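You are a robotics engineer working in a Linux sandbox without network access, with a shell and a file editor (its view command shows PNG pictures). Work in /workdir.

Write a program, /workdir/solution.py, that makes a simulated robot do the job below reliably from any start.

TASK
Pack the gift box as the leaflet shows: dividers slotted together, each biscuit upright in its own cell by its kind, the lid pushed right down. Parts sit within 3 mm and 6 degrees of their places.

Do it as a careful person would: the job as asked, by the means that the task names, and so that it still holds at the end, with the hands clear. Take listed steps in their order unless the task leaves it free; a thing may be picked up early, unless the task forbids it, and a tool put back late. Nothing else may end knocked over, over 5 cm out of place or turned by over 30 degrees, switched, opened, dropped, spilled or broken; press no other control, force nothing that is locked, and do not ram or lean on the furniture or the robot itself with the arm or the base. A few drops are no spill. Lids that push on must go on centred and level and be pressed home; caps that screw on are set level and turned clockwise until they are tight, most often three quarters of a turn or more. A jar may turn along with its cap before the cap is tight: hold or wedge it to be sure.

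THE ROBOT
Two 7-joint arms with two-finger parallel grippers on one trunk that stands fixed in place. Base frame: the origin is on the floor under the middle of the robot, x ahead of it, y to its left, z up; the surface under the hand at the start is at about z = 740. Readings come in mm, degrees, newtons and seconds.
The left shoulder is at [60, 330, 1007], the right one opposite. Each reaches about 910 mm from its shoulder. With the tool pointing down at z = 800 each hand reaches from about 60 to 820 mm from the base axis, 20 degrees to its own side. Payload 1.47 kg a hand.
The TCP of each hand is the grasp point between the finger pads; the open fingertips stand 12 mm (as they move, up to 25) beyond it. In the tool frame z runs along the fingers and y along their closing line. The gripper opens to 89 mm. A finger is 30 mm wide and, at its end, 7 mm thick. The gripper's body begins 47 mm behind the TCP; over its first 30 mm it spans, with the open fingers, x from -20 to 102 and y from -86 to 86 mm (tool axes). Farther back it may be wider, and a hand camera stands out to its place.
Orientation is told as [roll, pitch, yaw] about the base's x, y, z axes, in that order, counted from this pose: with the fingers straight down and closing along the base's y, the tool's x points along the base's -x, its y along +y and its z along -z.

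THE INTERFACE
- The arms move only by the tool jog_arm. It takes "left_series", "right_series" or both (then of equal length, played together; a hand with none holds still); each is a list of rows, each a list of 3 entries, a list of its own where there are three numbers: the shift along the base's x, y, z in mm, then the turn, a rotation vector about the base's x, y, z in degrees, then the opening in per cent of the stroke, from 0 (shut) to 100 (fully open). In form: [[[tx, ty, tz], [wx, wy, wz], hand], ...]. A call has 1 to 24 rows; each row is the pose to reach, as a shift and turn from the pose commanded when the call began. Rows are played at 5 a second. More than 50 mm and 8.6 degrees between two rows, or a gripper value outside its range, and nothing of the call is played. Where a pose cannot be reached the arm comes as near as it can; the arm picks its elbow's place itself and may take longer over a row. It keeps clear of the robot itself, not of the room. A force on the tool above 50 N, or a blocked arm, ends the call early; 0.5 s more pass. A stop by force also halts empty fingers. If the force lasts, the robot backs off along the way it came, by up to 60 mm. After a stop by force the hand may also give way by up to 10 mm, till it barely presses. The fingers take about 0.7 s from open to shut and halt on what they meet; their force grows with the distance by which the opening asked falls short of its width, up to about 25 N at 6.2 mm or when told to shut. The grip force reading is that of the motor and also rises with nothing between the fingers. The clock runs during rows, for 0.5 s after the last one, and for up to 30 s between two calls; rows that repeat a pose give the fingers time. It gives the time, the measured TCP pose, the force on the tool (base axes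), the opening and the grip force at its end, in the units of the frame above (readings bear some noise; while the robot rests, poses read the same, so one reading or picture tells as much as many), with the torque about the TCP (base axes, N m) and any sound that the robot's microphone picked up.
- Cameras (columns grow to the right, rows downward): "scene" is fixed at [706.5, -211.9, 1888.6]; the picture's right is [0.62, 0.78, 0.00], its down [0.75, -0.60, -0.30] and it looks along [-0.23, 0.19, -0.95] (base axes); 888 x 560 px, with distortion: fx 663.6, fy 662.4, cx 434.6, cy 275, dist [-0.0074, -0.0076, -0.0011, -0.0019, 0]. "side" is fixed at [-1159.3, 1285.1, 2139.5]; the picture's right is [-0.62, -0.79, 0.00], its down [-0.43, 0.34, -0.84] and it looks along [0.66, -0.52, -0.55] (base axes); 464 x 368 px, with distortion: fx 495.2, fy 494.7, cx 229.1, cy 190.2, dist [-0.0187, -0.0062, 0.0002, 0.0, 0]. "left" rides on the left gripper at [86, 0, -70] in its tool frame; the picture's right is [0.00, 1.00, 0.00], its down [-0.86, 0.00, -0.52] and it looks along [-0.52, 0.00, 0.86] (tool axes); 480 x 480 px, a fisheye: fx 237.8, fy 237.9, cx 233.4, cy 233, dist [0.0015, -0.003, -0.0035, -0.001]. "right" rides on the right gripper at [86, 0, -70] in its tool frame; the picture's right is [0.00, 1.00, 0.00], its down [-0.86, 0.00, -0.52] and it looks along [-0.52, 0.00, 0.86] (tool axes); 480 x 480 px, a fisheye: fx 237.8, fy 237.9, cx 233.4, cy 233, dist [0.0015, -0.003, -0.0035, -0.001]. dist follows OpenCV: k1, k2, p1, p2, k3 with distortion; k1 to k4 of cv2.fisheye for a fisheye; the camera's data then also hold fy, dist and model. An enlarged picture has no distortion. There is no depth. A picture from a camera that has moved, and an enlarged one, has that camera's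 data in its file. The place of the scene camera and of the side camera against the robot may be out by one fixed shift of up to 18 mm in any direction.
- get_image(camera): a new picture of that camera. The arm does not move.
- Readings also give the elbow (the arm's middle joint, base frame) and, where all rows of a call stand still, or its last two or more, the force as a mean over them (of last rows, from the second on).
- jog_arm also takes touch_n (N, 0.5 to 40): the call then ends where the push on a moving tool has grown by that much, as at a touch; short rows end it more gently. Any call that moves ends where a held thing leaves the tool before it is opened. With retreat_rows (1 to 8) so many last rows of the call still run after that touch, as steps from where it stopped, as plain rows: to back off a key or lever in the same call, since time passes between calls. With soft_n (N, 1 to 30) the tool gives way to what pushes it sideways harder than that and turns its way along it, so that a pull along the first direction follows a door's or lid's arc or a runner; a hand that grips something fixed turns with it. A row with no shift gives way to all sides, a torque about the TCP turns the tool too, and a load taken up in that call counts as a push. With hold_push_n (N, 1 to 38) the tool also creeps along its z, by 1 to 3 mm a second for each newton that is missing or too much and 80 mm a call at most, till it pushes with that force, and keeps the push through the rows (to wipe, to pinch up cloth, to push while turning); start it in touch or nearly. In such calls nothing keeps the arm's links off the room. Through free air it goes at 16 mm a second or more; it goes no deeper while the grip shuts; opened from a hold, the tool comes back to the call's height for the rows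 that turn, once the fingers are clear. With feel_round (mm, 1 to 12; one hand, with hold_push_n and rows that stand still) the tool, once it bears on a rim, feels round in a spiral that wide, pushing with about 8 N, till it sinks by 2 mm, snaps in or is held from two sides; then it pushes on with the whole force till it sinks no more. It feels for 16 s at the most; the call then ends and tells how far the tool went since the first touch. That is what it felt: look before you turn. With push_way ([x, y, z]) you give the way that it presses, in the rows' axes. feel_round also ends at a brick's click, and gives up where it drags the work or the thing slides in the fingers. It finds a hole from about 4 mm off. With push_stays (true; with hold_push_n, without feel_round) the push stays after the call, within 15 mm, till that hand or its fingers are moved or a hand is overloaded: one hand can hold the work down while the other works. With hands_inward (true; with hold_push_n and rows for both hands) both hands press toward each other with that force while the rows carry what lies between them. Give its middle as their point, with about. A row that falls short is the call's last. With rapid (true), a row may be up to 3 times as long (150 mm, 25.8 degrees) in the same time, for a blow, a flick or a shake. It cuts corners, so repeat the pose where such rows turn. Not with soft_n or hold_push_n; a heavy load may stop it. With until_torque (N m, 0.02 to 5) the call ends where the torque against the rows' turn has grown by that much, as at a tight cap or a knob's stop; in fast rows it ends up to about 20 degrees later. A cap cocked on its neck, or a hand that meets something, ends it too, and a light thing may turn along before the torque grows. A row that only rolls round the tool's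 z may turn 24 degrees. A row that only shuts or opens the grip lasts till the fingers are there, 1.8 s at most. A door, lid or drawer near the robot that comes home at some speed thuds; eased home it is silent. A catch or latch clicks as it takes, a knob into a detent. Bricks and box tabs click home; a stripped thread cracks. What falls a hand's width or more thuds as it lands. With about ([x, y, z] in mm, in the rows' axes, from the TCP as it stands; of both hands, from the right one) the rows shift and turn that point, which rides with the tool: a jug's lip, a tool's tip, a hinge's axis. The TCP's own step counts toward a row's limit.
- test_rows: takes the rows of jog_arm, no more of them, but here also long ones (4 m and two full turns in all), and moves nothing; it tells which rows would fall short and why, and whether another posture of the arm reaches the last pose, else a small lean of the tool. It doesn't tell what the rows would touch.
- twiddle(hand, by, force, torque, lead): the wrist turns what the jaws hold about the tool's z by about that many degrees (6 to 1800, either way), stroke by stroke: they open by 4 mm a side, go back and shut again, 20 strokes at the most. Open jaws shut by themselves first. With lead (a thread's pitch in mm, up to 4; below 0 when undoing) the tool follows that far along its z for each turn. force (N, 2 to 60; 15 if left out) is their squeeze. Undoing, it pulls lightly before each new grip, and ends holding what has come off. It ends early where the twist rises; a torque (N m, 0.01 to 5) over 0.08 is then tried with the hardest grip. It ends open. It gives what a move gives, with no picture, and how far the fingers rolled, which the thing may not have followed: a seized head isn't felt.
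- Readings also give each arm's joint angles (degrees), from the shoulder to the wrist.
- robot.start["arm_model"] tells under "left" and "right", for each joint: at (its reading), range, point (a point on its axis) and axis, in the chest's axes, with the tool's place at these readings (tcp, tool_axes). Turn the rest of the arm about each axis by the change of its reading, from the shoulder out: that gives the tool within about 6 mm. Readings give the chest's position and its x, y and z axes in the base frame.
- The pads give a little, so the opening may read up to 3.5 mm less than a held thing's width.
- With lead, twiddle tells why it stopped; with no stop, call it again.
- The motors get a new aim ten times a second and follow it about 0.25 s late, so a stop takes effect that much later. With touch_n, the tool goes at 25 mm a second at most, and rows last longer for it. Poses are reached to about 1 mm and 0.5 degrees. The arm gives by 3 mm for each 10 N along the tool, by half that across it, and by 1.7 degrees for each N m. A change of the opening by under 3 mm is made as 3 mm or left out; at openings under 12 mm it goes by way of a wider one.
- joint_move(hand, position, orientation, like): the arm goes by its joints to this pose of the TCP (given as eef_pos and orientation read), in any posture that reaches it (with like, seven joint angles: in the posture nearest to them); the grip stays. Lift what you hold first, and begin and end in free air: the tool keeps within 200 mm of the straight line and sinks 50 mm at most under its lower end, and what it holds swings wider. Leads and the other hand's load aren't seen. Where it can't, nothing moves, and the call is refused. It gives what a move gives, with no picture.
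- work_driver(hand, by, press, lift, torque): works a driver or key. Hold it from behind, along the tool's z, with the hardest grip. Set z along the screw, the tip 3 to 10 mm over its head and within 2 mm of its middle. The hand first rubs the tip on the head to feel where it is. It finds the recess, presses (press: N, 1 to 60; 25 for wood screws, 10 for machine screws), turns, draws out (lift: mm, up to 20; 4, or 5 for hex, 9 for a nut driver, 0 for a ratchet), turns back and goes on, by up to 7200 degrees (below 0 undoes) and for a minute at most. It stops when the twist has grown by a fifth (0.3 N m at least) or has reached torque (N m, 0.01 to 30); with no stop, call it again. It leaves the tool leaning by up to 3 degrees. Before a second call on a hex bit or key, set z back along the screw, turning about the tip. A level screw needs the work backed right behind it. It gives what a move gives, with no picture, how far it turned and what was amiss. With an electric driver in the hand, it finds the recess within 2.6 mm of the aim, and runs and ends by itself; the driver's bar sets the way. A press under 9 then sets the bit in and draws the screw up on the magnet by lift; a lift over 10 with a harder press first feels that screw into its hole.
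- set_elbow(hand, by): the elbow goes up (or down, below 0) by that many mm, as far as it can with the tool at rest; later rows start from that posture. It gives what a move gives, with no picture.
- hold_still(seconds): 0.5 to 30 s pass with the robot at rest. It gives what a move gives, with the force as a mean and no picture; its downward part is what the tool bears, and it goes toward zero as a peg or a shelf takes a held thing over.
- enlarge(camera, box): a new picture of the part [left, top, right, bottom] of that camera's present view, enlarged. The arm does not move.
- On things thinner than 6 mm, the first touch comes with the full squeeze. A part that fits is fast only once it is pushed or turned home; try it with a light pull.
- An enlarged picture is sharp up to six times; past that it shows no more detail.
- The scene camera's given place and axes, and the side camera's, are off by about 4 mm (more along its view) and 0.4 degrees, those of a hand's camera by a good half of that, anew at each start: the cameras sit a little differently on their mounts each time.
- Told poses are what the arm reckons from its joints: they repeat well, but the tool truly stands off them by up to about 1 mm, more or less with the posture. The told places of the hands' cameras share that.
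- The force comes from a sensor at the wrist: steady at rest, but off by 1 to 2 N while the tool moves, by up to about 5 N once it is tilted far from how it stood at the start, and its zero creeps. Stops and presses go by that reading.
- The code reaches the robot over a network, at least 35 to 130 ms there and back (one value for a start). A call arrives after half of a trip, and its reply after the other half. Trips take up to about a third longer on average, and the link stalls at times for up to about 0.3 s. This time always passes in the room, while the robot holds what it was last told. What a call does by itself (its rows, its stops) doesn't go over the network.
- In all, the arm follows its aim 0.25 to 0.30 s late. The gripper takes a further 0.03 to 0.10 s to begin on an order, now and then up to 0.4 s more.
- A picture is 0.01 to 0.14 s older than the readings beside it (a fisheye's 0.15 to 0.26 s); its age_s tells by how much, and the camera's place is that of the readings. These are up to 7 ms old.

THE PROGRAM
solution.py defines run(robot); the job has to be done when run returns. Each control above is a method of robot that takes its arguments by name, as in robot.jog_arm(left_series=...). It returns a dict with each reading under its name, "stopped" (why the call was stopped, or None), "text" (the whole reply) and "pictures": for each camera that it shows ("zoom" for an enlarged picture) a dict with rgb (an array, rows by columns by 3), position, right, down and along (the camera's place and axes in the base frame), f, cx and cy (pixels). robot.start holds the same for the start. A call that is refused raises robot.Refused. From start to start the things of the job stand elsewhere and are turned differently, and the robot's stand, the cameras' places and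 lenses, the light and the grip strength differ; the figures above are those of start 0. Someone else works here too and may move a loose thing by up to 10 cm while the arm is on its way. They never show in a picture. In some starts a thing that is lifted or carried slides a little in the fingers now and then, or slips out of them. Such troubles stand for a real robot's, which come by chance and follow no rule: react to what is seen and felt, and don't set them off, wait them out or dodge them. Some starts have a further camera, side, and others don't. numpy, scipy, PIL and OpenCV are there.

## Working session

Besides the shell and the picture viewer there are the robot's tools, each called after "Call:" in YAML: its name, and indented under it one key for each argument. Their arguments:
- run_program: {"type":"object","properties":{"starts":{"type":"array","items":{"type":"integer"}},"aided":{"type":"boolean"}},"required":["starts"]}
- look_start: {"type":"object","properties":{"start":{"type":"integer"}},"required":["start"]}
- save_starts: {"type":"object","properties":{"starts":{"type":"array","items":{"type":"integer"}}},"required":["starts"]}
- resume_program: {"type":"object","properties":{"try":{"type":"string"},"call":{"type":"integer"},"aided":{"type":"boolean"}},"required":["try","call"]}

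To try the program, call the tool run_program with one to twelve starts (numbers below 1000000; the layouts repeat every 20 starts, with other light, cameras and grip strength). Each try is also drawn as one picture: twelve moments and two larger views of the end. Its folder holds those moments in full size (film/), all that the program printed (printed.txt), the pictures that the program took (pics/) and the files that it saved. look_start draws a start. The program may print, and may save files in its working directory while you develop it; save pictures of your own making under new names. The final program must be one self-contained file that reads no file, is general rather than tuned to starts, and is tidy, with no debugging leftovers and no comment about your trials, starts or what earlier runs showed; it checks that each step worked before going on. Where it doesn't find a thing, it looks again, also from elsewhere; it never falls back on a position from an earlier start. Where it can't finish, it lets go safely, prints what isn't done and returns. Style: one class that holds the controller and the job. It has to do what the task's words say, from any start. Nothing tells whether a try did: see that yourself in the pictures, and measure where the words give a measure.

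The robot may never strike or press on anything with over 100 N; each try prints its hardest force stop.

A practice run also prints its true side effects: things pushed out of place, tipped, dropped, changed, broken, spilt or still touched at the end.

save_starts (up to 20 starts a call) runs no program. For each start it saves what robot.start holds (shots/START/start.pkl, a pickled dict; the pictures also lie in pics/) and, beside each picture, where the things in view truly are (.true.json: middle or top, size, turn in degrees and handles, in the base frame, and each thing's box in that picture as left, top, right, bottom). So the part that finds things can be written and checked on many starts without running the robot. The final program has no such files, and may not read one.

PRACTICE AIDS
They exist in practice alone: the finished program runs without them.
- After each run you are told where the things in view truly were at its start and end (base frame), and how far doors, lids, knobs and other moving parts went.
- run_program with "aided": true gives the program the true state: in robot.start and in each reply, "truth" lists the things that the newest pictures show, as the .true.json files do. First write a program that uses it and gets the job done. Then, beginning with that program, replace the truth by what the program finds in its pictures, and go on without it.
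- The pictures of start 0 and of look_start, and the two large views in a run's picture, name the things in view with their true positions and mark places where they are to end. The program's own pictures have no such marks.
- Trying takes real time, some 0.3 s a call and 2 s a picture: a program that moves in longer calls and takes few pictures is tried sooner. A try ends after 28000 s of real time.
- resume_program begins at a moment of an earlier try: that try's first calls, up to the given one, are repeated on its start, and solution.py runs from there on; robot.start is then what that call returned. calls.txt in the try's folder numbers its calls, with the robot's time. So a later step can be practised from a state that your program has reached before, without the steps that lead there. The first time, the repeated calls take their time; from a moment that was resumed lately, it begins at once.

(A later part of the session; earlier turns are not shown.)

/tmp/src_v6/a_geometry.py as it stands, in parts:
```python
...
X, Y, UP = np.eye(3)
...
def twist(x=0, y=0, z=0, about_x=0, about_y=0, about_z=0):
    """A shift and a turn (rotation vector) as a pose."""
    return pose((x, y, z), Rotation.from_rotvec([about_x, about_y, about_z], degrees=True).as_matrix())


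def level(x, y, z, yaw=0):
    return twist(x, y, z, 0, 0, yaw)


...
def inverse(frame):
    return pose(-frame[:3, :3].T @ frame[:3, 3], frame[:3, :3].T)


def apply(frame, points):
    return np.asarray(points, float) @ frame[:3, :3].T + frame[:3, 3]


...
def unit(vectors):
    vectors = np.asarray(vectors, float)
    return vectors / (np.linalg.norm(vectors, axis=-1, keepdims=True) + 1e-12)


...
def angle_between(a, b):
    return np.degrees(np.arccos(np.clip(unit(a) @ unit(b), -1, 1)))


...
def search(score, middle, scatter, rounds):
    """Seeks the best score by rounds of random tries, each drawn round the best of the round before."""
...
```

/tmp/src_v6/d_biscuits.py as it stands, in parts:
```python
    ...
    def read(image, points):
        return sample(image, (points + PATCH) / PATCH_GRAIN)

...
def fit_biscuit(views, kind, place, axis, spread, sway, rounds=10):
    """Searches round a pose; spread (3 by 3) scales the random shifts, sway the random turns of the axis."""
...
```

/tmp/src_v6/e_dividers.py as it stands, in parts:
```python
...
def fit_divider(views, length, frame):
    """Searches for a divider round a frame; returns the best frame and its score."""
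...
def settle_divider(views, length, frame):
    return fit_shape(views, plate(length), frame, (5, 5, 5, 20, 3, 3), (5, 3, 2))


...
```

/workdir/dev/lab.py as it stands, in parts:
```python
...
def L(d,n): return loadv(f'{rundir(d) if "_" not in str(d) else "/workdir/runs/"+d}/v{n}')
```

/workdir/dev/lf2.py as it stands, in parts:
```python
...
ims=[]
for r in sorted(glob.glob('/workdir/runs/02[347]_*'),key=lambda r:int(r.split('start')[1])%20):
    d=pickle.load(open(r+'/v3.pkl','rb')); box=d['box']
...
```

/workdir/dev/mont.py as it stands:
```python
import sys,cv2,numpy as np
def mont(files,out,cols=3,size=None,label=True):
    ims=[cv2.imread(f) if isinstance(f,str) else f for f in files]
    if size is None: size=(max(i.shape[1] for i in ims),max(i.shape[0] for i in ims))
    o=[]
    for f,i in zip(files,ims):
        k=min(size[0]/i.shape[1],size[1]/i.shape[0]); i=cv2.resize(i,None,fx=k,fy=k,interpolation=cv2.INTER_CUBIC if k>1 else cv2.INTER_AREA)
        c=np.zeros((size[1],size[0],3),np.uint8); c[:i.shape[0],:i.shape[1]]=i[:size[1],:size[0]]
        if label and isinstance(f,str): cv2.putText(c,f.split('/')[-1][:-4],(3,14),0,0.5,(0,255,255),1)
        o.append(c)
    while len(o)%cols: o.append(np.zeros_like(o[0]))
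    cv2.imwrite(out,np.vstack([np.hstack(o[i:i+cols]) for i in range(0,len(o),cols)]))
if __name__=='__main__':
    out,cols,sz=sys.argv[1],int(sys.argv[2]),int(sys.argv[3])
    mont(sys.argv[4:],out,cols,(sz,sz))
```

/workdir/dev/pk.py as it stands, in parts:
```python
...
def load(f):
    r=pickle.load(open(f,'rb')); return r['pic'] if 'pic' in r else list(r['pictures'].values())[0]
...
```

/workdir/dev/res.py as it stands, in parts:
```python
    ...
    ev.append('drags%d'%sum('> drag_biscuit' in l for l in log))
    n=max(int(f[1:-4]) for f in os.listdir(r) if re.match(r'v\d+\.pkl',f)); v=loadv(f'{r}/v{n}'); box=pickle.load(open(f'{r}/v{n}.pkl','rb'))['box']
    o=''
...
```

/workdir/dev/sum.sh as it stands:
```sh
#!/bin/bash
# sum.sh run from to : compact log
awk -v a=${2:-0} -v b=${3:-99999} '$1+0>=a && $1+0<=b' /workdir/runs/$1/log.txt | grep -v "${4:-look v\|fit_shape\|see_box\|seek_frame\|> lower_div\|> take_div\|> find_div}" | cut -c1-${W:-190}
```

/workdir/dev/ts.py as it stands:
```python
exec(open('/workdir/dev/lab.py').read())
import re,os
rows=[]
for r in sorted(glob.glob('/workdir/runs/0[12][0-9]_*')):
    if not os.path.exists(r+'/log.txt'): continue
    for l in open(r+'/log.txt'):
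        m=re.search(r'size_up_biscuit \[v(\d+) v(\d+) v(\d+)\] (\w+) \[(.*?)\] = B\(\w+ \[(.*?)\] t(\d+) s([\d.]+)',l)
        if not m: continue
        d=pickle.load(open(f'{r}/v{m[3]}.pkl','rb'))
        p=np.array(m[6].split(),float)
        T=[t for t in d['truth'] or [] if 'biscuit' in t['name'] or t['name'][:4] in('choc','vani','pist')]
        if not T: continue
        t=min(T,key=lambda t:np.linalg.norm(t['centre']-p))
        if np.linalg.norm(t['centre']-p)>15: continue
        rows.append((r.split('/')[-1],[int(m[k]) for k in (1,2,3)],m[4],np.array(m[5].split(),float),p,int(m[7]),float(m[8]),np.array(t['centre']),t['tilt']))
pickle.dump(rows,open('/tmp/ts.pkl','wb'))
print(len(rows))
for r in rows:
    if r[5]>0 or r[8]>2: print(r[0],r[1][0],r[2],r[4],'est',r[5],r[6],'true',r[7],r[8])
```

View /workdir/v/m.png

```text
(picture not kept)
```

```bash
cd /workdir && sed -i "s#runs/02\[0-9\]_\*#runs/0[12][0-9]_*#" dev/ts.py && python3 dev/ts.py | head -1; cat > dev/ts2.py <<'EOF'
exec(open('/workdir/dev/lab.py').read())
from multiprocessing import Pool
rows=pickle.load(open('/tmp/ts.pkl','rb'))
def f(r):
    if r[2]=='None' or r[8]>45: return None
    try: views=[L(r[0],n) for n in r[1]]
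    except Exception: return None
    kind,place=r[2],r[3]
    flat = fit_biscuit(views, kind, place, UP, np.diag([4, 4, 7]), 0)
    free = fit_biscuit(views, kind, flat.place, flat.axis, np.eye(3) * 2, 15, 14)
    return (r[0],r[1][0],kind,r[8],round(angle_between(free.axis,UP)),round(flat.score,2),round(free.score-flat.score,3),round(flat.place[2],1),round(free.place[2],1),r[7][2])
with Pool(2) as p: out=[o for o in p.map(f,rows) if o]
pickle.dump(out,open('/tmp/ts2.pkl','wb'))
print(len(out))
for o in sorted(out,key=lambda o:-o[4]):
    if o[3]>2 or o[4]>8: print(*o)
EOF
time OMP_NUM_THREADS=1 python3 dev/ts2.py
```

```text
204
184
024_start122 61 chocolate 29 40 0.37 0.336 760.4 762.6 762.0
024_start132 61 chocolate 23 33 0.52 0.171 759.4 761.8 761.0
024_start123 72 chocolate 0 32 0.4 0.14 755.9 757.0 756.0
024_start137 110 pistachio 28 31 0.86 0.127 762.4 762.9 762.0
027_start159 114 pistachio 24 30 0.92 0.053 762.7 762.7 762.0
024_start137 62 chocolate 27 28 0.45 0.34 762.3 762.8 762.0
027_start150 139 pistachio 22 26 0.9 0.044 760.7 760.3 761.0
024_start130 123 pistachio 22 24 0.8 0.106 760.3 761.4 761.0
027_start149 126 pistachio 27 22 0.93 0.02 762.8 762.8 762.0
024_start123 104 vanilla 0 15 0.71 0.025 766.4 766.4 766.0
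024_start120 67 chocolate 0 12 0.6 0.043 766.5 766.6 766.0
024_start120 87 vanilla 19 11 0.69 0.025 762.2 762.7 761.0
024_start120 43 chocolate 0 10 0.69 0.049 766.4 766.5 766.0
024_start123 43 chocolate 0 10 0.6 0.036 765.7 766.0 766.0
027_start152 55 chocolate 0 10 0.57 0.045 766.8 766.9 766.0
024_start122 79 vanilla 0 9 0.75 0.02 766.0 765.9 766.0
024_start122 91 pistachio 0 9 0.99 0.026 766.2 766.5 766.0
024_start130 117 pistachio 0 9 0.96 0.042 766.1 766.1 766.0
027_start145 121 pistachio 0 9 1.0 0.035 766.4 766.4 766.0
027_start151 60 chocolate 0 9 0.67 0.029 765.0 765.6 766.0
027_start151 109 pistachio 0 9 0.97 0.024 767.2 767.3 766.0
real	1m27.228s
user	2m47.641s
sys	0m3.957s
```

```bash
cd /workdir && cat > dev/ih.py <<'EOF'
exec(open('/workdir/dev/lab.py').read())
import re,os
rows=[]
for r in sorted(glob.glob('/workdir/runs/02[0-9]_*')):
    if not os.path.exists(r+'/log.txt'): continue
    last=''
    for l in open(r+'/log.txt'):
        if '> place_biscuit' in l: last=l
        if '< place_biscuit' in l: last=''
        m=re.search(r'look v(\d+) .* HELD (choc|vani|pist)\w+ +\[(.*?)\] yaw (\S+) tilt (\d+) F (\S+)',l)
        if m and last:
            h=re.search(r'T\((\S+) (\S+) (\S+)\|',last)
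            rows.append((r.split('/')[-1],int(m[1]),dict(choc='chocolate',vani='vanilla',pist='pistachio')[m[2]],np.array(m[3].split(),float),int(m[5]),float(m[6]),np.array(h.groups(),float)))
pickle.dump(rows,open('/tmp/ih.pkl','wb'))
print(len(rows))
E=np.array([r[3]-r[6] for r in rows]); print(E.mean(0),E.std(0))
for r in rows:
    e=r[3]-r[6]
    if abs(e[0])>1.6 or abs(e[2])>2.5 or r[4]>3: print(*r)
d=pickle.load(open('/workdir/runs/027_start152/v63.pkl','rb')); print([t for t in d['truth'] if t['name'].startswith('choc')][:1], d['box'])
EOF
python3 dev/ih.py
```

```text
161
[-0.64  0.1   2.12] [ 5.52  1.01 21.38]
022_start63 36 chocolate [-2.4  0.5 21.7] 0 6.0 [-0.1  0.  21.2]
022_start63 48 chocolate [-2.5 -0.1 22.2] 0 7.1 [ 0.2  0.  21.4]
022_start75 43 pistachio [-68.6  11.4 293.7] 0 5.9 [ 0.5  0.  21.4]
022_start75 50 chocolate [ 1.8  0.  21. ] 0 6.0 [ 0.1  0.  20.8]
022_start75 112 pistachio [-2.1 -0.  20.8] 0 6.0 [-0.3  0.  21.2]
022_start75 123 pistachio [-1.8  0.3 22.2] 0 6.2 [ 0.1  0.  21.7]
022_start75 132 pistachio [-0.2  0.5 22.4] 8 5.5 [ 0.4  0.  21.4]
024_start120 46 chocolate [ 0.7  0.3 22.2] 10 6.9 [ 0.7  0.  20.9]
024_start120 70 chocolate [-0.6 -0.3 22.4] 11 7.9 [-0.7  0.  21.6]
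024_start121 69 chocolate [ 2.1  0.1 21.7] 1 7.6 [-0.3  0.  21.2]
024_start121 147 pistachio [ 1.9  0.3 21.7] 0 6.7 [-0.3  0.  21.1]
024_start122 46 chocolate [-1.6  0.5 21.4] 0 7.7 [ 0.1  0.  21.2]
024_start122 52 chocolate [-2.4 -0.4 21.1] 0 10.3 [ 0.2  0.  21.3]
024_start122 64 chocolate [-2.2  0.3 21.3] 13 10.3 [ 0.2  0.  21.3]
024_start122 118 pistachio [-1.6  0.2 21.5] 0 7.7 [ 0.1  0.  20.8]
024_start122 124 pistachio [-1.3 -0.3 22.9] 0 8.3 [ 0.5  0.  21.5]
024_start126 109 pistachio [-2.2 -0.5 23.3] 0 6.4 [-0.2  0.  20.9]
024_start130 52 chocolate [-0.4 -0.3 25.3] 0 8.7 [-0.   0.  20.5]
024_start130 53 chocolate [-0.6 -0.2 24.4] 0 7.9 [-0.   0.  20.5]
024_start130 54 chocolate [-0.   0.2 25. ] 0 8.0 [-0.   0.  20.5]
024_start130 55 chocolate [-0.9 -0.  23.8] 0 8.5 [-0.   0.  20.5]
024_start130 126 pistachio [ 1.8  0.2 20.6] 9 6.3 [-0.5  0.  20.9]
024_start136 47 chocolate [-2.3  0.3 21.4] 0 8.1 [-0.1  0.  21.2]
024_start136 53 chocolate [-2.1  0.3 20.9] 1 9.0 [ 0.   0.  20.9]
024_start136 59 chocolate [-2.  -0.2 20.7] 1 8.0 [ 0.   0.  21.5]
024_start136 101 pistachio [-2.1 -0.  21. ] 0 8.2 [-0.3  0.  20.9]
024_start137 113 pistachio [-0.4 -0.8 22. ] 5 6.5 [ 0.1  0.  21.7]
027_start149 129 pistachio [-2.1 -0.4 22.5] 26 7.0 [-0.   0.  21.6]
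027_start149 141 pistachio [-0.3 -0.7 24.4] 0 15.0 [-0.1  0.  21.3]
027_start150 142 pistachio [ 0.9 -0.4 21.3] 8 6.6 [-0.2  0.  22.1]
027_start151 100 pistachio [ 1.7 -0.1 21.9] 0 6.9 [-0.7  0.  21.4]
027_start151 106 pistachio [ 0.9 -0.1 21.9] 1 12.2 [-0.8  0.  21. ]
027_start151 118 pistachio [ 1.8  0.3 21.1] 1 5.5 [-0.6  0.  20.8]
027_start152 58 chocolate [-1.8 -0.5 22.7] 10 5.7 [-0.1  0.  21.4]
027_start159 62 chocolate [-2.1 -0.2 21.4] 0 6.2 [-0.2  0.  21.1]
027_start159 117 pistachio [-0.1 -0.2 22.4] 7 5.9 [-0.3  0.  21.3]
[{'name': 'chocolate sandwich biscuit', 'centre': [281.0, 377.0, 761.0], 'size': [42.0, 42.0, 32.0], 'yaw': 100.0, 'tilt': 23, 'foot_top_z': [737.0, 786.0]}] [[ -0.99  -0.11   0.   488.47]
 [  0.11  -0.99   0.     3.01]
 [  0.     0.     1.   740.  ]
 [  0.     0.     0.     1.  ]]
```

```bash
cd /workdir && python3 - <<'EOF'
import pickle
d=pickle.load(open('/workdir/runs/027_start152/v63.pkl','rb')); print([t for t in d['truth'] if t['name'].startswith('choc') and abs(t['centre'][1])<100])
EOF
W=200 dev/sum.sh 027_start149 690 1100 "look v\|fit_shape\|see_box\|seek_frame\|seek_bis\|lift_elbow\|< fetch\|> fetch\|> measure\|< measure\|find_bis\|call\|< drag" | head -90
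cat > dev/ih2.py <<'EOF'
exec(open('/workdir/dev/lab.py').read())
from multiprocessing import Pool
rows=[r for r in pickle.load(open('/tmp/ih.pkl','rb')) if abs(r[3][0])<10]
def f(r):
    v=L(r[0],r[1]); T=v.tool
    b=fit_biscuit([v],r[2],apply(T,r[6]),-T[:3,2],np.diag([2,0.3,1.5])@T[:3,:3].T,10,10)
    b0=fit_biscuit([v],r[2],apply(T,r[6]),-T[:3,2],np.diag([2,0.3,0])@T[:3,:3].T,0,8)
    a=b.axis@T[:3,:3]
    return r[0],r[1],r[2][:4],r[3],r[4],apply(inverse(T),b.place),np.degrees(np.arcsin(a[:2])),b.score,apply(inverse(T),b0.place),b0.score,r[6]
with Pool(2) as p: out=p.map(f,rows)
pickle.dump(out,open('/tmp/ih2.pkl','wb'))
for k in ('choc','vani','pist'):
    o=[x for x in out if x[2]==k and x[4]<3]
    print(k,len(o),'prior',np.std([x[10][0]-x[3][0] for x in o]).round(2),'free',np.mean([x[5]-x[3] for x in o],0),np.std([x[5]-x[3] for x in o],0),'ang',np.mean([x[6] for x in o],0),np.std([x[6] for x in o],0),'flat',np.mean([x[8]-x[3] for x in o],0),np.std([x[8]-x[3] for x in o],0))
for x in out:
    if x[4]>3: print(*x[:7],round(x[7],2),x[8],round(x[9],2))
EOF
OMP_NUM_THREADS=1 python3 dev/ih2.py
```

```text
[{'name': 'chocolate sandwich biscuit', 'centre': [397.0, -39.0, 764.0], 'size': [42.0, 42.0, 32.0], 'yaw': 129.0, 'tilt': 76, 'foot_top_z': [735.0, 793.0]}]
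 691.2   size_up_biscuit [v126 v127 v128] pistachio [440.3 240.2 764. ] = B(pistachio [440.6 241.5 762.9] t0 s0.93)
 691.2 > take_biscuit left B(pistachio [440.6 241.5 762.9] t0 s0.93) T(440.6 241.5 783.9|80.6 t0.0) 58
 699.8 < take_biscuit = T(-0.0 0.0 21.6|0.0 t0.1)
 699.8 > place_biscuit left [-25.50 51] T(-0.0 0.0 21.6|0.0 t0.1)
 709.0 < place_biscuit = None
 712.2   seated_biscuit [v130] pistachio [519.7  60.5 760. ] = [523.   62.7 760. ]
 712.2   seated_biscuit [v130] pistachio [623.7 107.4 760. ] = None
 712.2   seated_biscuit [v130] pistachio [572.7 109.4 760. ] = None
 712.2   seated_biscuit [v130] pistachio [570.7  58.5 760. ] = None
 717.7   size_up_biscuit [v131] pistachio [514.1 308.6 768. ] = B(pistachio [515.3 305.8 765.4] t0 s0.82)
 723.8   size_up_biscuit [v132 v133 v134] pistachio [515.4 306.  764. ] = B(pistachio [515.7 306.8 766.3] t0 s0.96)
 723.8 > take_biscuit left B(pistachio [515.7 306.8 766.3] t0 s0.96) T(515.7 306.8 787.3|90.6 t0.0) 58
 732.4 < take_biscuit = T(-0.5 0.0 21.1|0.0 t0.2)
 732.4 > place_biscuit left [25.50 -51] T(-0.5 0.0 21.1|0.0 t0.2)
 741.6 < place_biscuit = None
 743.4   seated_biscuit [v136] pistachio [623.4 107.9 760. ] = [621.6 108.2 760. ]
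 743.4   seated_biscuit [v136] pistachio [572.5 109.8 760. ] = None
 743.4   seated_biscuit [v136] pistachio [570.5  58.9 760. ] = None
 748.3   size_up_biscuit [v137] pistachio [589.1 277.4 768. ] = B(pistachio [593.1 276.8 757.8] t0 s0.82)
 754.6   size_up_biscuit [v138 v139 v140] pistachio [591.  276.2 764. ] = B(pistachio [590.8 276.3 767. ] t0 s0.96)
 754.6 > take_biscuit left B(pistachio [590.8 276.3 767. ] t0 s0.96) T(590.8 276.3 788.0|90.6 t0.0) 58
 764.5 < take_biscuit = T(-0.1 0.0 21.3|0.0 t0.1)
 764.5 > place_biscuit left [25.50 0] T(-0.1 0.0 21.3|0.0 t0.1)
 772.4 < place_biscuit = None
 773.9   seated_biscuit [v142] pistachio [572.6 109.4 760. ] = [571.  110.6 760. ]
 773.9   seated_biscuit [v142] pistachio [570.6  58.4 760. ] = None
 776.3   size_up_biscuit [v143] pistachio [667.8 253.8 768. ] = B(pistachio [672.6 251.9 758. ] t0 s0.77)
 782.6   size_up_biscuit [v144 v145 v146] pistachio [669.3 251.8 764. ] = B(pistachio [669.9 253.2 766.5] t0 s0.99)
 782.6 > take_biscuit left B(pistachio [669.9 253.2 766.5] t0 s0.99) T(669.9 253.2 787.5|80.6 t0.0) 58
 791.2 < take_biscuit = T(0.6 0.0 21.1|0.0 t0.2)
 791.2 > place_biscuit left [-25.50 0] T(0.6 0.0 21.1|0.0 t0.2)
 799.4 < place_biscuit = None
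 800.9   seated_biscuit [v148] pistachio [569.7  58.8 760. ] = [569.2  59.6 760. ]
 800.9 > centre_biscuits left
 804.3   seated_biscuit [v149 v150] chocolate [518.    9.5 760. ] = [517.9  10.4 760. ]
 804.3   seated_biscuit [v149 v150] chocolate [619.9   5.3 760. ] = [617.4   5.8 760. ]
 804.3   seated_biscuit [v149 v150] vanilla [568.9   7.4 760. ] = [568.7   8.2 760. ]
 804.3 > drag_biscuit left [617.4   5.8 760. ] [619.9   5.3 760. ]
 817.2   seated_biscuit [v151 v152] chocolate [517.8   9.7 760. ] = [517.9  10.4 760. ]
 817.2   seated_biscuit [v151 v152] chocolate [619.7   5.5 760. ] = [617.2   5.9 760. ]
 817.2   seated_biscuit [v151 v152] vanilla [568.7   7.6 760. ] = [568.2   8.3 760. ]
 817.2 > drag_biscuit left [617.2   5.9 760. ] [619.7   5.5 760. ]
 830.2   seated_biscuit [v153 v154] chocolate [518.1  10.1 760. ] = [518.1  10.8 760. ]
 830.2   seated_biscuit [v153 v154] chocolate [620.    6.1 760. ] = [617.4   6.4 760. ]
 830.2   seated_biscuit [v153 v154] vanilla [569.1   8.1 760. ] = [568.6   8.8 760. ]
 830.2 > drag_biscuit left [617.4   6.4 760. ] [620.    6.1 760. ]
 843.1   seated_biscuit [v155 v156] chocolate [517.7   9.9 760. ] = [517.7  10.6 760. ]
 843.1   seated_biscuit [v155 v156] chocolate [619.6   5.8 760. ] = [617.6   6.2 760. ]
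 843.1   seated_biscuit [v155 v156] vanilla [568.7   7.9 760. ] = [568.1   8.4 760. ]
 843.1 > drag_biscuit left [617.6   6.2 760. ] [619.6   5.8 760. ]
 856.0   seated_biscuit [v157 v158] chocolate [517.8   9.8 760. ] = [517.7  10.7 760. ]
 856.0   seated_biscuit [v157 v158] chocolate [619.7   5.7 760. ] = [617.2   6.4 760. ]
 856.0   seated_biscuit [v157 v158] vanilla [568.8   7.8 760. ] = [568.3   8.5 760. ]
 856.0 > drag_biscuit left [617.2   6.4 760. ] [619.7   5.7 760. ]
 869.0   seated_biscuit [v159 v160] vanilla [622.   56.6 760. ] = [622.8  58.8 760. ]
 869.0   seated_biscuit [v159 v160] pistachio [520.1  60.6 760. ] = [523.   62.8 760. ]
 869.0   seated_biscuit [v159 v160] pistachio [571.   58.6 760. ] = [570.5  60.  760. ]
 869.0 > drag_biscuit left [622.8  58.8 760. ] [622.   56.6 760. ]
 877.9 > drag_biscuit left [523.   62.8 760. ] [520.1  60.6 760. ]
 886.3 > drag_biscuit left [570.5  60.  760. ] [571.   58.6 760. ]
 898.5   seated_biscuit [v161 v162] vanilla [621.6  56.2 760. ] = [622.4  58.6 760. ]
 898.5   seated_biscuit [v161 v162] pistachio [519.7  60.3 760. ] = [521.8  62.2 760. ]
 898.5   seated_biscuit [v161 v162] pistachio [570.6  58.2 760. ] = [570.1  59.6 760. ]
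 898.5 > drag_biscuit left [622.4  58.6 760. ] [621.6  56.2 760. ]
 907.6 > drag_biscuit left [521.8  62.2 760. ] [519.7  60.3 760. ]
 919.8   seated_biscuit [v163 v164] vanilla [622.   56.2 760. ] = [622.9  58.5 760. ]
 919.8   seated_biscuit [v163 v164] pistachio [520.1  60.2 760. ] = [522.   61.1 760. ]
 919.8   seated_biscuit [v163 v164] pistachio [571.1  58.2 760. ] = [570.5  59.7 760. ]
 919.8 > drag_biscuit left [622.9  58.5 760. ] [622.   56.2 760. ]
 929.0 > drag_biscuit left [522.   61.1 760. ] [520.1  60.2 760. ]
 941.4   seated_biscuit [v165 v166] vanilla [621.6  56.5 760. ] = [621.7  58.4 760. ]
 941.4   seated_biscuit [v165 v166] pistachio [519.7  60.5 760. ] = [521.5  61.8 760. ]
 941.4   seated_biscuit [v165 v166] pistachio [570.7  58.5 760. ] = [570.1  60.  760. ]
 941.4 > drag_biscuit left [521.5  61.8 760. ] [519.7  60.5 760. ]
 954.2   seated_biscuit [v167 v168] vanilla [621.7  56.5 760. ] = [621.7  58.3 760. ]
 954.2   seated_biscuit [v167 v168] pistachio [519.8  60.6 760. ] = [521.8  61.7 760. ]
 954.2   seated_biscuit [v167 v168] pistachio [570.7  58.5 760. ] = [570.3  60.1 760. ]
 954.2 > drag_biscuit left [521.8  61.7 760. ] [519.8  60.6 760. ]
 967.4   seated_biscuit [v169 v170] vanilla [522. 112. 760.] = [521.2 112.2 760. ]
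 967.4   seated_biscuit [v169 v170] pistachio [624.  108.1 760. ] = [623.  108.5 760. ]
 967.4   seated_biscuit [v169 v170] pistachio [573. 110. 760.] = [571.2 110.9 760. ]
 967.4 > drag_biscuit left [571.2 110.9 760. ] [573. 110. 760.]
 980.5   seated_biscuit [v171 v172] vanilla [521.8 111.7 760. ] = [521.3 112.  760. ]
 980.5   seated_biscuit [v171 v172] pistachio [623.7 107.6 760. ] = [622.3 108.1 760. ]
 980.5   seated_biscuit [v171 v172] pistachio [572.7 109.7 760. ] = [570.9 110.6 760. ]
 980.5 > drag_biscuit left [622.3 108.1 760. ] [623.7 107.6 760. ]
 989.8 > drag_biscuit left [570.9 110.6 760. ] [572.7 109.7 760. ]
1001.9   seated_biscuit [v173 v174] vanilla [521.7 111.6 760. ] = [520.6 112.2 760. ]
1001.9   seated_biscuit [v173 v174] pistachio [623.6 107.6 760. ] = [622.5 108.1 760. ]
1001.9   seated_biscuit [v173 v174] pistachio [572.6 109.6 760. ] = [570.9 110.6 760. ]
choc 80 prior 1.01 free [-0.89  0.15  1.24] [1.35 0.89 1.23] ang [-6.47  5.4 ] [ 6.43 11.92] flat [ 0.65 -0.01 -0.33] [1.53 1.03 1.05]
vani 0 prior nan free nan nan ang nan nan flat nan nan
pist 70 prior 1.08 free [-1.22 -0.07  1.6 ] [1.14 0.8  0.88] ang [-6.89 -0.58] [1.92 3.68] flat [ 0.45  0.02 -0.52] [1.28 0.95 0.86]
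022_start75 132 pist [-0.2  0.5 22.4] 8 [-0.66  0.95 24.48] [-11.63   3.13] 0.99 [ 2.34  0.62 21.4 ] 0.69
024_start120 46 choc [ 0.7  0.3 22.2] 10 [-2.21  0.23 24.07] [ 2.97 -8.92] 0.78 [ 0.62  0.29 20.9 ] 0.71
024_start120 70 choc [-0.6 -0.3 22.4] 11 [-3.02 -0.04 24.46] [ 8.64 14.3 ] 0.84 [ 0.29  0.93 21.6 ] 0.73
024_start122 64 choc [-2.2  0.3 21.3] 13 [-1.43  0.12 20.83] [ 4.86 33.47] 0.84 [-1.42 -0.8  21.3 ] 0.71
024_start130 126 pist [ 1.8  0.2 20.6] 9 [-1.72  0.11 25.17] [-3.87 -8.97] 0.84 [ 0.92 -0.02 20.9 ] 0.73
024_start137 113 pist [-0.4 -0.8 22. ] 5 [-2.22 -0.4  23.39] [  1.38 -20.15] 0.89 [ 0.04 -1.2  21.7 ] 0.87
027_start149 129 pist [-2.1 -0.4 22.5] 26 [-1.99  0.32 22.68] [ 32.38 -28.63] 0.95 [ 0.85  0.02 21.6 ] 0.69
027_start150 142 pist [ 0.9 -0.4 21.3] 8 [-2.85  0.08 24.2 ] [  6.39 -20.22] 0.8 [-1.79 -0.02 22.1 ] 0.71
027_start152 58 choc [-1.8 -0.5 22.7] 10 [-2.79 -0.16 22.81] [  6.9  -13.05] 0.57 [-1.6   0.57 21.4 ] 0.49
027_start159 117 pist [-0.1 -0.2 22.4] 7 [-2.28  0.56 23.88] [  4.48 -16.2 ] 0.91 [-0.17  1.09 21.3 ] 0.89
numpy/_core/_methods.py:222: RuntimeWarning: Degrees of freedom <= 0 for slice
  ret = _var(a, axis=axis, dtype=dtype, out=out, ddof=ddof,
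numpy/_core/_methods.py:180: RuntimeWarning: invalid value encountered in divide
  arrmean = um.true_divide(arrmean, div, out=arrmean,
numpy/_core/_methods.py:214: RuntimeWarning: invalid value encountered in scalar divide
  ret = ret.dtype.type(ret / rcount)
numpy/_core/fromnumeric.py:3860: RuntimeWarning: Mean of empty slice.
  return _methods._mean(a, axis=axis, dtype=dtype,
numpy/_core/_methods.py:144: RuntimeWarning: invalid value encountered in scalar divide
  ret = ret.dtype.type(ret / rcount)
```

```bash
cd /workdir && W=260 dev/sum.sh 027_start149 804 831 "fit_shape\|seek_frame" | head -40; grep -n "" runs/027_start149/calls.txt | awk -F'[ :]+' '$0 ~ /./' | sed -n 1,3p | cut -c1-300; python3 - <<'EOF'
import re
L=open('/workdir/runs/027_start149/calls.txt').read().split('\n')
for l in L:
    m=re.search(r'(\d+\.\d)',l)
    if m and 804<float(m[1])<818: print(l[:260])
EOF
```

```text
 804.3   look v150 call 541 left T(605.7 61.6 870.5|87.8 t0.3) w 0.0 J3 -0
 804.3 > see_box left v150
 804.3 < see_box = True
 804.3   seated_biscuit [v149 v150] chocolate [518.    9.5 760. ] = [517.9  10.4 760. ]
 804.3   seated_biscuit [v149 v150] chocolate [619.9   5.3 760. ] = [617.4   5.8 760. ]
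 804.3   seated_biscuit [v149 v150] vanilla [568.9   7.4 760. ] = [568.7   8.2 760. ]
 804.3 > drag_biscuit left [617.4   5.8 760. ] [619.9   5.3 760. ]
 806.1   call 543 left [617.8, 5.8, 803.4] [-0.5, 0.1, 87.8] F [0.1, -0.8, 1.0] M [0.11, 0.02, -0.02] w 0.0 
 813.3 < drag_biscuit = None
 815.8   look v151 call 549 left T(536.0 63.7 869.4|87.8 t0.2) w 0.0 J3 1
 815.8 > see_box left v151
 815.8 < see_box = True
 817.2   look v152 call 551 left T(605.7 62.3 869.8|87.9 t0.3) w 0.0 J3 1
 817.2 > see_box left v152
 817.2 < see_box = True
 817.2   seated_biscuit [v151 v152] chocolate [517.8   9.7 760. ] = [517.9  10.4 760. ]
 817.2   seated_biscuit [v151 v152] chocolate [619.7   5.5 760. ] = [617.2   5.9 760. ]
 817.2   seated_biscuit [v151 v152] vanilla [568.7   7.6 760. ] = [568.2   8.3 760. ]
 817.2 > drag_biscuit left [617.2   5.9 760. ] [619.7   5.5 760. ]
 819.2   call 553 left [617.3, 5.7, 802.7] [0.0, 0.1, 87.8] F [0.3, -1.0, 1.3] M [0.15, 0.06, -0.02] w 0.0 
 826.2 < drag_biscuit = None
 828.7   look v153 call 559 left T(535.6 62.8 870.1|87.8 t0.4) w 0.0 J3 3
 828.7 > see_box left v153
 828.7 < see_box = True
 830.2   look v154 call 561 left T(605.6 62.6 869.7|87.7 t0.1) w 0.0 J3 2
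 830.2 > see_box left v154
 830.2 < see_box = True
 830.2   seated_biscuit [v153 v154] chocolate [518.1  10.1 760. ] = [518.1  10.8 760. ]
 830.2   seated_biscuit [v153 v154] chocolate [620.    6.1 760. ] = [617.4   6.4 760. ]
 830.2   seated_biscuit [v153 v154] vanilla [569.1   8.1 760. ] = [568.6   8.8 760. ]
 830.2 > drag_biscuit left [617.4   6.4 760. ] [620.    6.1 760. ]
1:1 2.1 s joint_move
2:2 4.6 s joint_move
3:3 6.2 s jog_arm
540 804.3 s jog_arm
541 804.4 s get_image
542 806.1 s jog_arm
543 808.2 s jog_arm
544 809.8 s jog_arm
545 811.4 s jog_arm
546 813.3 s jog_arm
547 814.3 s jog_arm
548 815.8 s jog_arm
549 815.9 s get_image
550 817.2 s jog_arm
551 817.3 s get_image
```

```bash
cd /workdir && cat > dev/dg.py <<'EOF'
exec(open('/workdir/dev/lab.py').read())
import re,os
# true effect of every drag
for r in sorted(glob.glob('/workdir/runs/02[347]_*')):
    L_=open(r+'/log.txt').read().split('\n'); out=[]
    lastv=None; pend=[]
    for l in L_:
        m=re.search(r'look v(\d+)',l)
        if m:
            n=int(m[1])
            if pend:
                a=pickle.load(open(f'{r}/v{lastv}.pkl','rb'))['truth']; b=pickle.load(open(f'{r}/v{n}.pkl','rb'))['truth']
                for p,g in pend:
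                    ta=min(a,key=lambda t:np.linalg.norm(t['centre']-p)); tb=min(b,key=lambda t:np.linalg.norm(t['centre']-p))
                    if np.linalg.norm(ta['centre']-p)>6 or np.linalg.norm(tb['centre']-p)>8: continue
                    d=g-p; mv=np.subtract(tb['centre'],ta['centre'])
                    out.append('%.1f>%.1f'%(np.linalg.norm(d),mv@unit(d)))
                pend=[]
            lastv=n
        m=re.search(r'> drag_biscuit \w+ \[(.*?)\] \[(.*?)\]',l)
        if m: pend.append((np.array(m[1].split(),float),np.array(m[2].split(),float)))
    if out: print(r.split('/')[-1],' '.join(out))
EOF
python3 dev/dg.py
```

```text
024_start120 2.2>1.7 1.6>1.9 1.9>2.0 1.7>0.9 3.9>3.1 4.3>4.9 2.1>1.1
024_start121 1.4>1.0 2.0>0.0 1.9>1.0 3.2>2.8 2.1>0.9 1.9>2.2 1.6>0.4
024_start122 5.4>6.1 3.2>1.6 2.3>1.8 2.8>2.2 2.2>2.2 3.0>4.0
024_start123 3.7>3.1 2.1>1.3 1.4>0.7 1.7>1.0
024_start124 3.9>1.4 1.7>1.0 1.6>0.7 2.7>2.8
024_start126 2.6>2.8 2.8>2.0 1.9>1.1 2.5>1.0 2.7>2.2 3.4>3.0
024_start128 2.4>2.2 1.5>1.0 1.7>1.0
024_start130 1.8>2.2 1.7>1.0 1.8>1.3 1.5>2.2 2.3>1.2 2.1>2.2 3.4>2.2
024_start136 1.6>1.8 1.9>0.9 2.7>1.4 1.4>1.4 2.3>2.8 2.2>1.4 1.6>2.0 1.9>1.4 2.1>2.2
024_start137 1.9>1.4 4.5>4.2 3.3>3.0 1.6>2.0 1.4>1.1
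027_start145 1.7>2.2 1.3>1.9 1.2>1.6 1.3>2.0 2.1>3.0 1.6>0.0 2.1>2.1
027_start147 1.5>1.4 1.5>2.2 1.7>1.2 2.1>1.8
027_start149 2.5>0.0 2.5>1.0 2.6>-1.0 2.0>0.0 2.6>0.0 3.6>0.8 1.5>0.0 2.8>1.4 2.1>0.0 2.2>0.0 2.3>0.0 2.0>0.0 1.5>0.0 2.0>0.0 2.0>0.0 2.2>0.0
027_start150 2.0>3.0 1.3>1.0 1.4>2.2 2.7>1.0 1.5>-0.1 1.3>0.0 2.3>2.2 1.5>1.4 1.5>1.4
027_start151 2.0>0.0 1.9>0.8 2.4>2.0 1.5>1.4 1.8>1.0 2.4>2.2 3.4>4.1 1.7>1.0 2.2>1.9 1.4>1.4
027_start158 1.5>0.0 1.9>2.6 2.1>2.1 1.6>1.3
027_start159 2.2>1.0 1.7>3.0 1.9>2.0 2.3>2.1 1.6>3.1 1.6>2.0 3.1>2.8 1.6>2.4 3.2>2.2 2.4>3.1
```

```bash
cd /workdir && for r in runs/024_* runs/027_*; do echo -n "$(basename $r) "; grep -A1 "> drag_biscuit" $r/log.txt | grep call | sed -E 's/.*\[[-0-9.]+, [-0-9.]+, ([0-9.]+)\] \[.*F \[([-0-9.]+), ([-0-9.]+), ([-0-9.]+)\].* w [0-9.]+ ?(.{0,7}).*/\1:\4\5/' | head -9 | tr '\n' ' '; echo -n " gripF "; grep "HELD \(choc\|pist\)" $r/log.txt | sed 's/.* F //' | head -4 | tr '\n' ' '; echo; done
```

```text
024_start120 803.0:0.0 802.7:-0.2 802.9:0.2 803.0:0.2 802.5:0.0 802.9:0.2 803.1:0.2 802.9:-0.3  gripF 6.9 7.3 7.9 7.7 
024_start121 803.2:0.1 803.5:0.2 803.0:0.1 802.9:0.0 803.1:0.0 802.1:0.0 803.2:0.1 802.6:0.1  gripF 7.1 5.6 7.6 6.7 
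024_start122 802.4:0.5 802.5:0.6 803.2:0.6 803.1:0.5 802.6:0.6 802.9:0.6 802.7:0.5  gripF 7.7 10.3 10.3 7.8 
024_start123 803.2:0.4 803.0:0.6 803.1:0.7 803.4:0.5 803.7:0.6  gripF 10.2 7.4 8.8 7.8 
024_start124 802.3:-0.1 803.1:0.0 803.4:-0.1 803.2:-0.1 802.5:-0.1  gripF 11.6 11.1 11.5 11.5 
024_start126 803.2:-0.8 803.1:-1.1 803.0:-1.0 802.8:-0.7 803.0:-0.6 802.7:-0.5 802.9:-0.6  gripF 12.5 8.4 10.5 11.7 
024_start128 803.6:-0.3 802.8:-0.1 802.9:-0.3 803.1:0.1 802.4:-0.3 804.0:0.1  gripF 5.2 10.6 10.3 10.1 
024_start130 802.5:0.2 803.1:0.1 803.5:0.1 803.3:0.2 803.3:0.0 803.8:0.1 803.4:0.3 802.3:0.2 802.8:0.0  gripF 5.7 8.7 7.9 8.0 
024_start132  gripF 8.6 8.0 
024_start135  gripF 
024_start136 803.5:-0.3 803.7:-0.3 802.6:-0.1 802.7:-0.3 802.5:-0.2 803.5:-0.5 803.0:-0.5 803.8:-0.3 802.8:-0.4  gripF 8.1 9.0 8.0 8.4 
024_start137 802.8:-0.1 803.4:-0.4 803.5:-0.4 802.7:-0.6 802.4:-0.3 802.2:-0.3  gripF 7.4 8.0 8.0 7.7 
027_start142  gripF 
027_start145 802.9:0.4 803.4:0.4 802.8:0.2 803.4:0.4 802.5:0.6 802.9:0.6 802.6:0.7 803.0:0.5  gripF 8.9 10.0 10.7 10.9 
027_start147 802.6:0.5 802.1:0.5 803.4:0.3 803.0:0.4 803.3:0.4 802.8:0.3  gripF 8.5 6.3 7.5 7.9 
027_start149 803.4:1.0 802.7:1.3 803.3:1.3 802.7:1.3 803.4:1.2 803.6:1.1 802.6:1.4 802.6:1.6 803.5:1.1  gripF 10.1 8.5 9.6 7.0 
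027_start150 802.7:-0.6 803.0:-0.4 802.7:-0.4 803.0:-0.5 803.0:-0.6 802.2:-0.7 803.3:-0.6 802.8:-0.5 802.5:-0.5  gripF 7.1 7.6 7.5 7.1 
027_start151 803.1:-0.5 802.9:-0.7 803.0:-0.5 802.9:-0.2 803.0:-0.4 803.4:-0.6 802.9:-0.4 803.1:-0.3 802.8:-0.6  gripF 7.0 8.3 6.6 6.9 
027_start152  gripF 5.7 
027_start153  gripF 
027_start154  gripF 
027_start155  gripF 
027_start158 803.0:-0.2 801.8:-0.1 803.1:-0.3 803.4:-0.1 802.9:-0.4  gripF 4.9 7.7 6.8 5.7 
027_start159 802.6:0.0 803.0:0.1 802.5:0.1 803.3:0.3 802.6:0.1 803.2:0.1 803.4:0.1 802.7:0.2 803.1:0.0  gripF 5.8 6.2 6.7 12.5 
```

```bash
cd /workdir && cat > dev/sd.py <<'EOF'
exec(open('/workdir/dev/lab.py').read())
import re,os
from multiprocessing import Pool
rows=[]
for r in sorted(glob.glob('/workdir/runs/02[1-8]_*')):
    if not os.path.exists(r+'/log.txt'): continue
    for l in open(r+'/log.txt'):
        m=re.search(r'size_up_divider \[v(\d+) v(\d+) v(\d+)\] (\S+) T\((\S+) (\S+) (\S+)\|(\S+) t(\S+)\) = (.*)',l)
        if not m: continue
        res=m[10]; t=re.search(r' t([\d.]+)\)',res)
        plain=t and float(t[1])<3
        if plain and np.random.default_rng(len(rows)+int(m[1])).random()>0.2: continue
        rows.append((r.split('/')[-1],[int(m[k]) for k in (1,2,3)],float(m[4]),[float(m[k]) for k in (5,6,7,8)],res))
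print(len(rows))
def f(r):
    views=[L(r[0],n) for n in r[1]]; length=r[2]; rough=level(*r[3])
    fits = [fit_divider(views, length, rough @ twist(about_x=roll)) for roll in range(0, 180, 45)]
    out=[]
    for frame,s in sorted(fits, key=lambda fit: -fit[1]):
        fr=settle_divider(views,length,frame)
        out.append((frame,s,fr))
    T=[t for t in views[-1].truth or [] if 'divider' in t['name']]
    return r,out,T
with Pool(2) as p: out=p.map(f,rows,1)
pickle.dump(out,open('/tmp/sd.pkl','wb')); print(out[0][2])
EOF
time OMP_NUM_THREADS=1 python3 dev/sd.py
```

```text
118
[{'name': 'long divider', 'centre': [512.0, 78.0, 756.0], 'size': [204.0, 3.0, 24.0], 'yaw': -139.0, 'tilt': 0, 'foot_top_z': [744.0, 768.0]}, {'name': 'long divider', 'centre': [546.0, 40.0, 756.0], 'size': [204.0, 3.0, 24.0], 'yaw': -139.0, 'tilt': 0, 'foot_top_z': [744.0, 768.0]}, {'name': 'short divider', 'centre': [359.0, -252.0, 762.0], 'size': [153.0, 3.0, 24.0], 'yaw': -90.0, 'tilt': 0, 'foot_top_z': [750.0, 774.0]}, {'name': 'short divider', 'centre': [390.0, -252.0, 762.0], 'size': [153.0, 3.0, 24.0], 'yaw': -90.0, 'tilt': 0, 'foot_top_z': [750.0, 774.0]}, {'name': 'short divider', 'centre': [421.0, -252.0, 762.0], 'size': [153.0, 3.0, 24.0], 'yaw': -90.0, 'tilt': 0, 'foot_top_z': [750.0, 774.0]}]
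real	1m13.485s
user	2m20.613s
sys	0m3.781s
```

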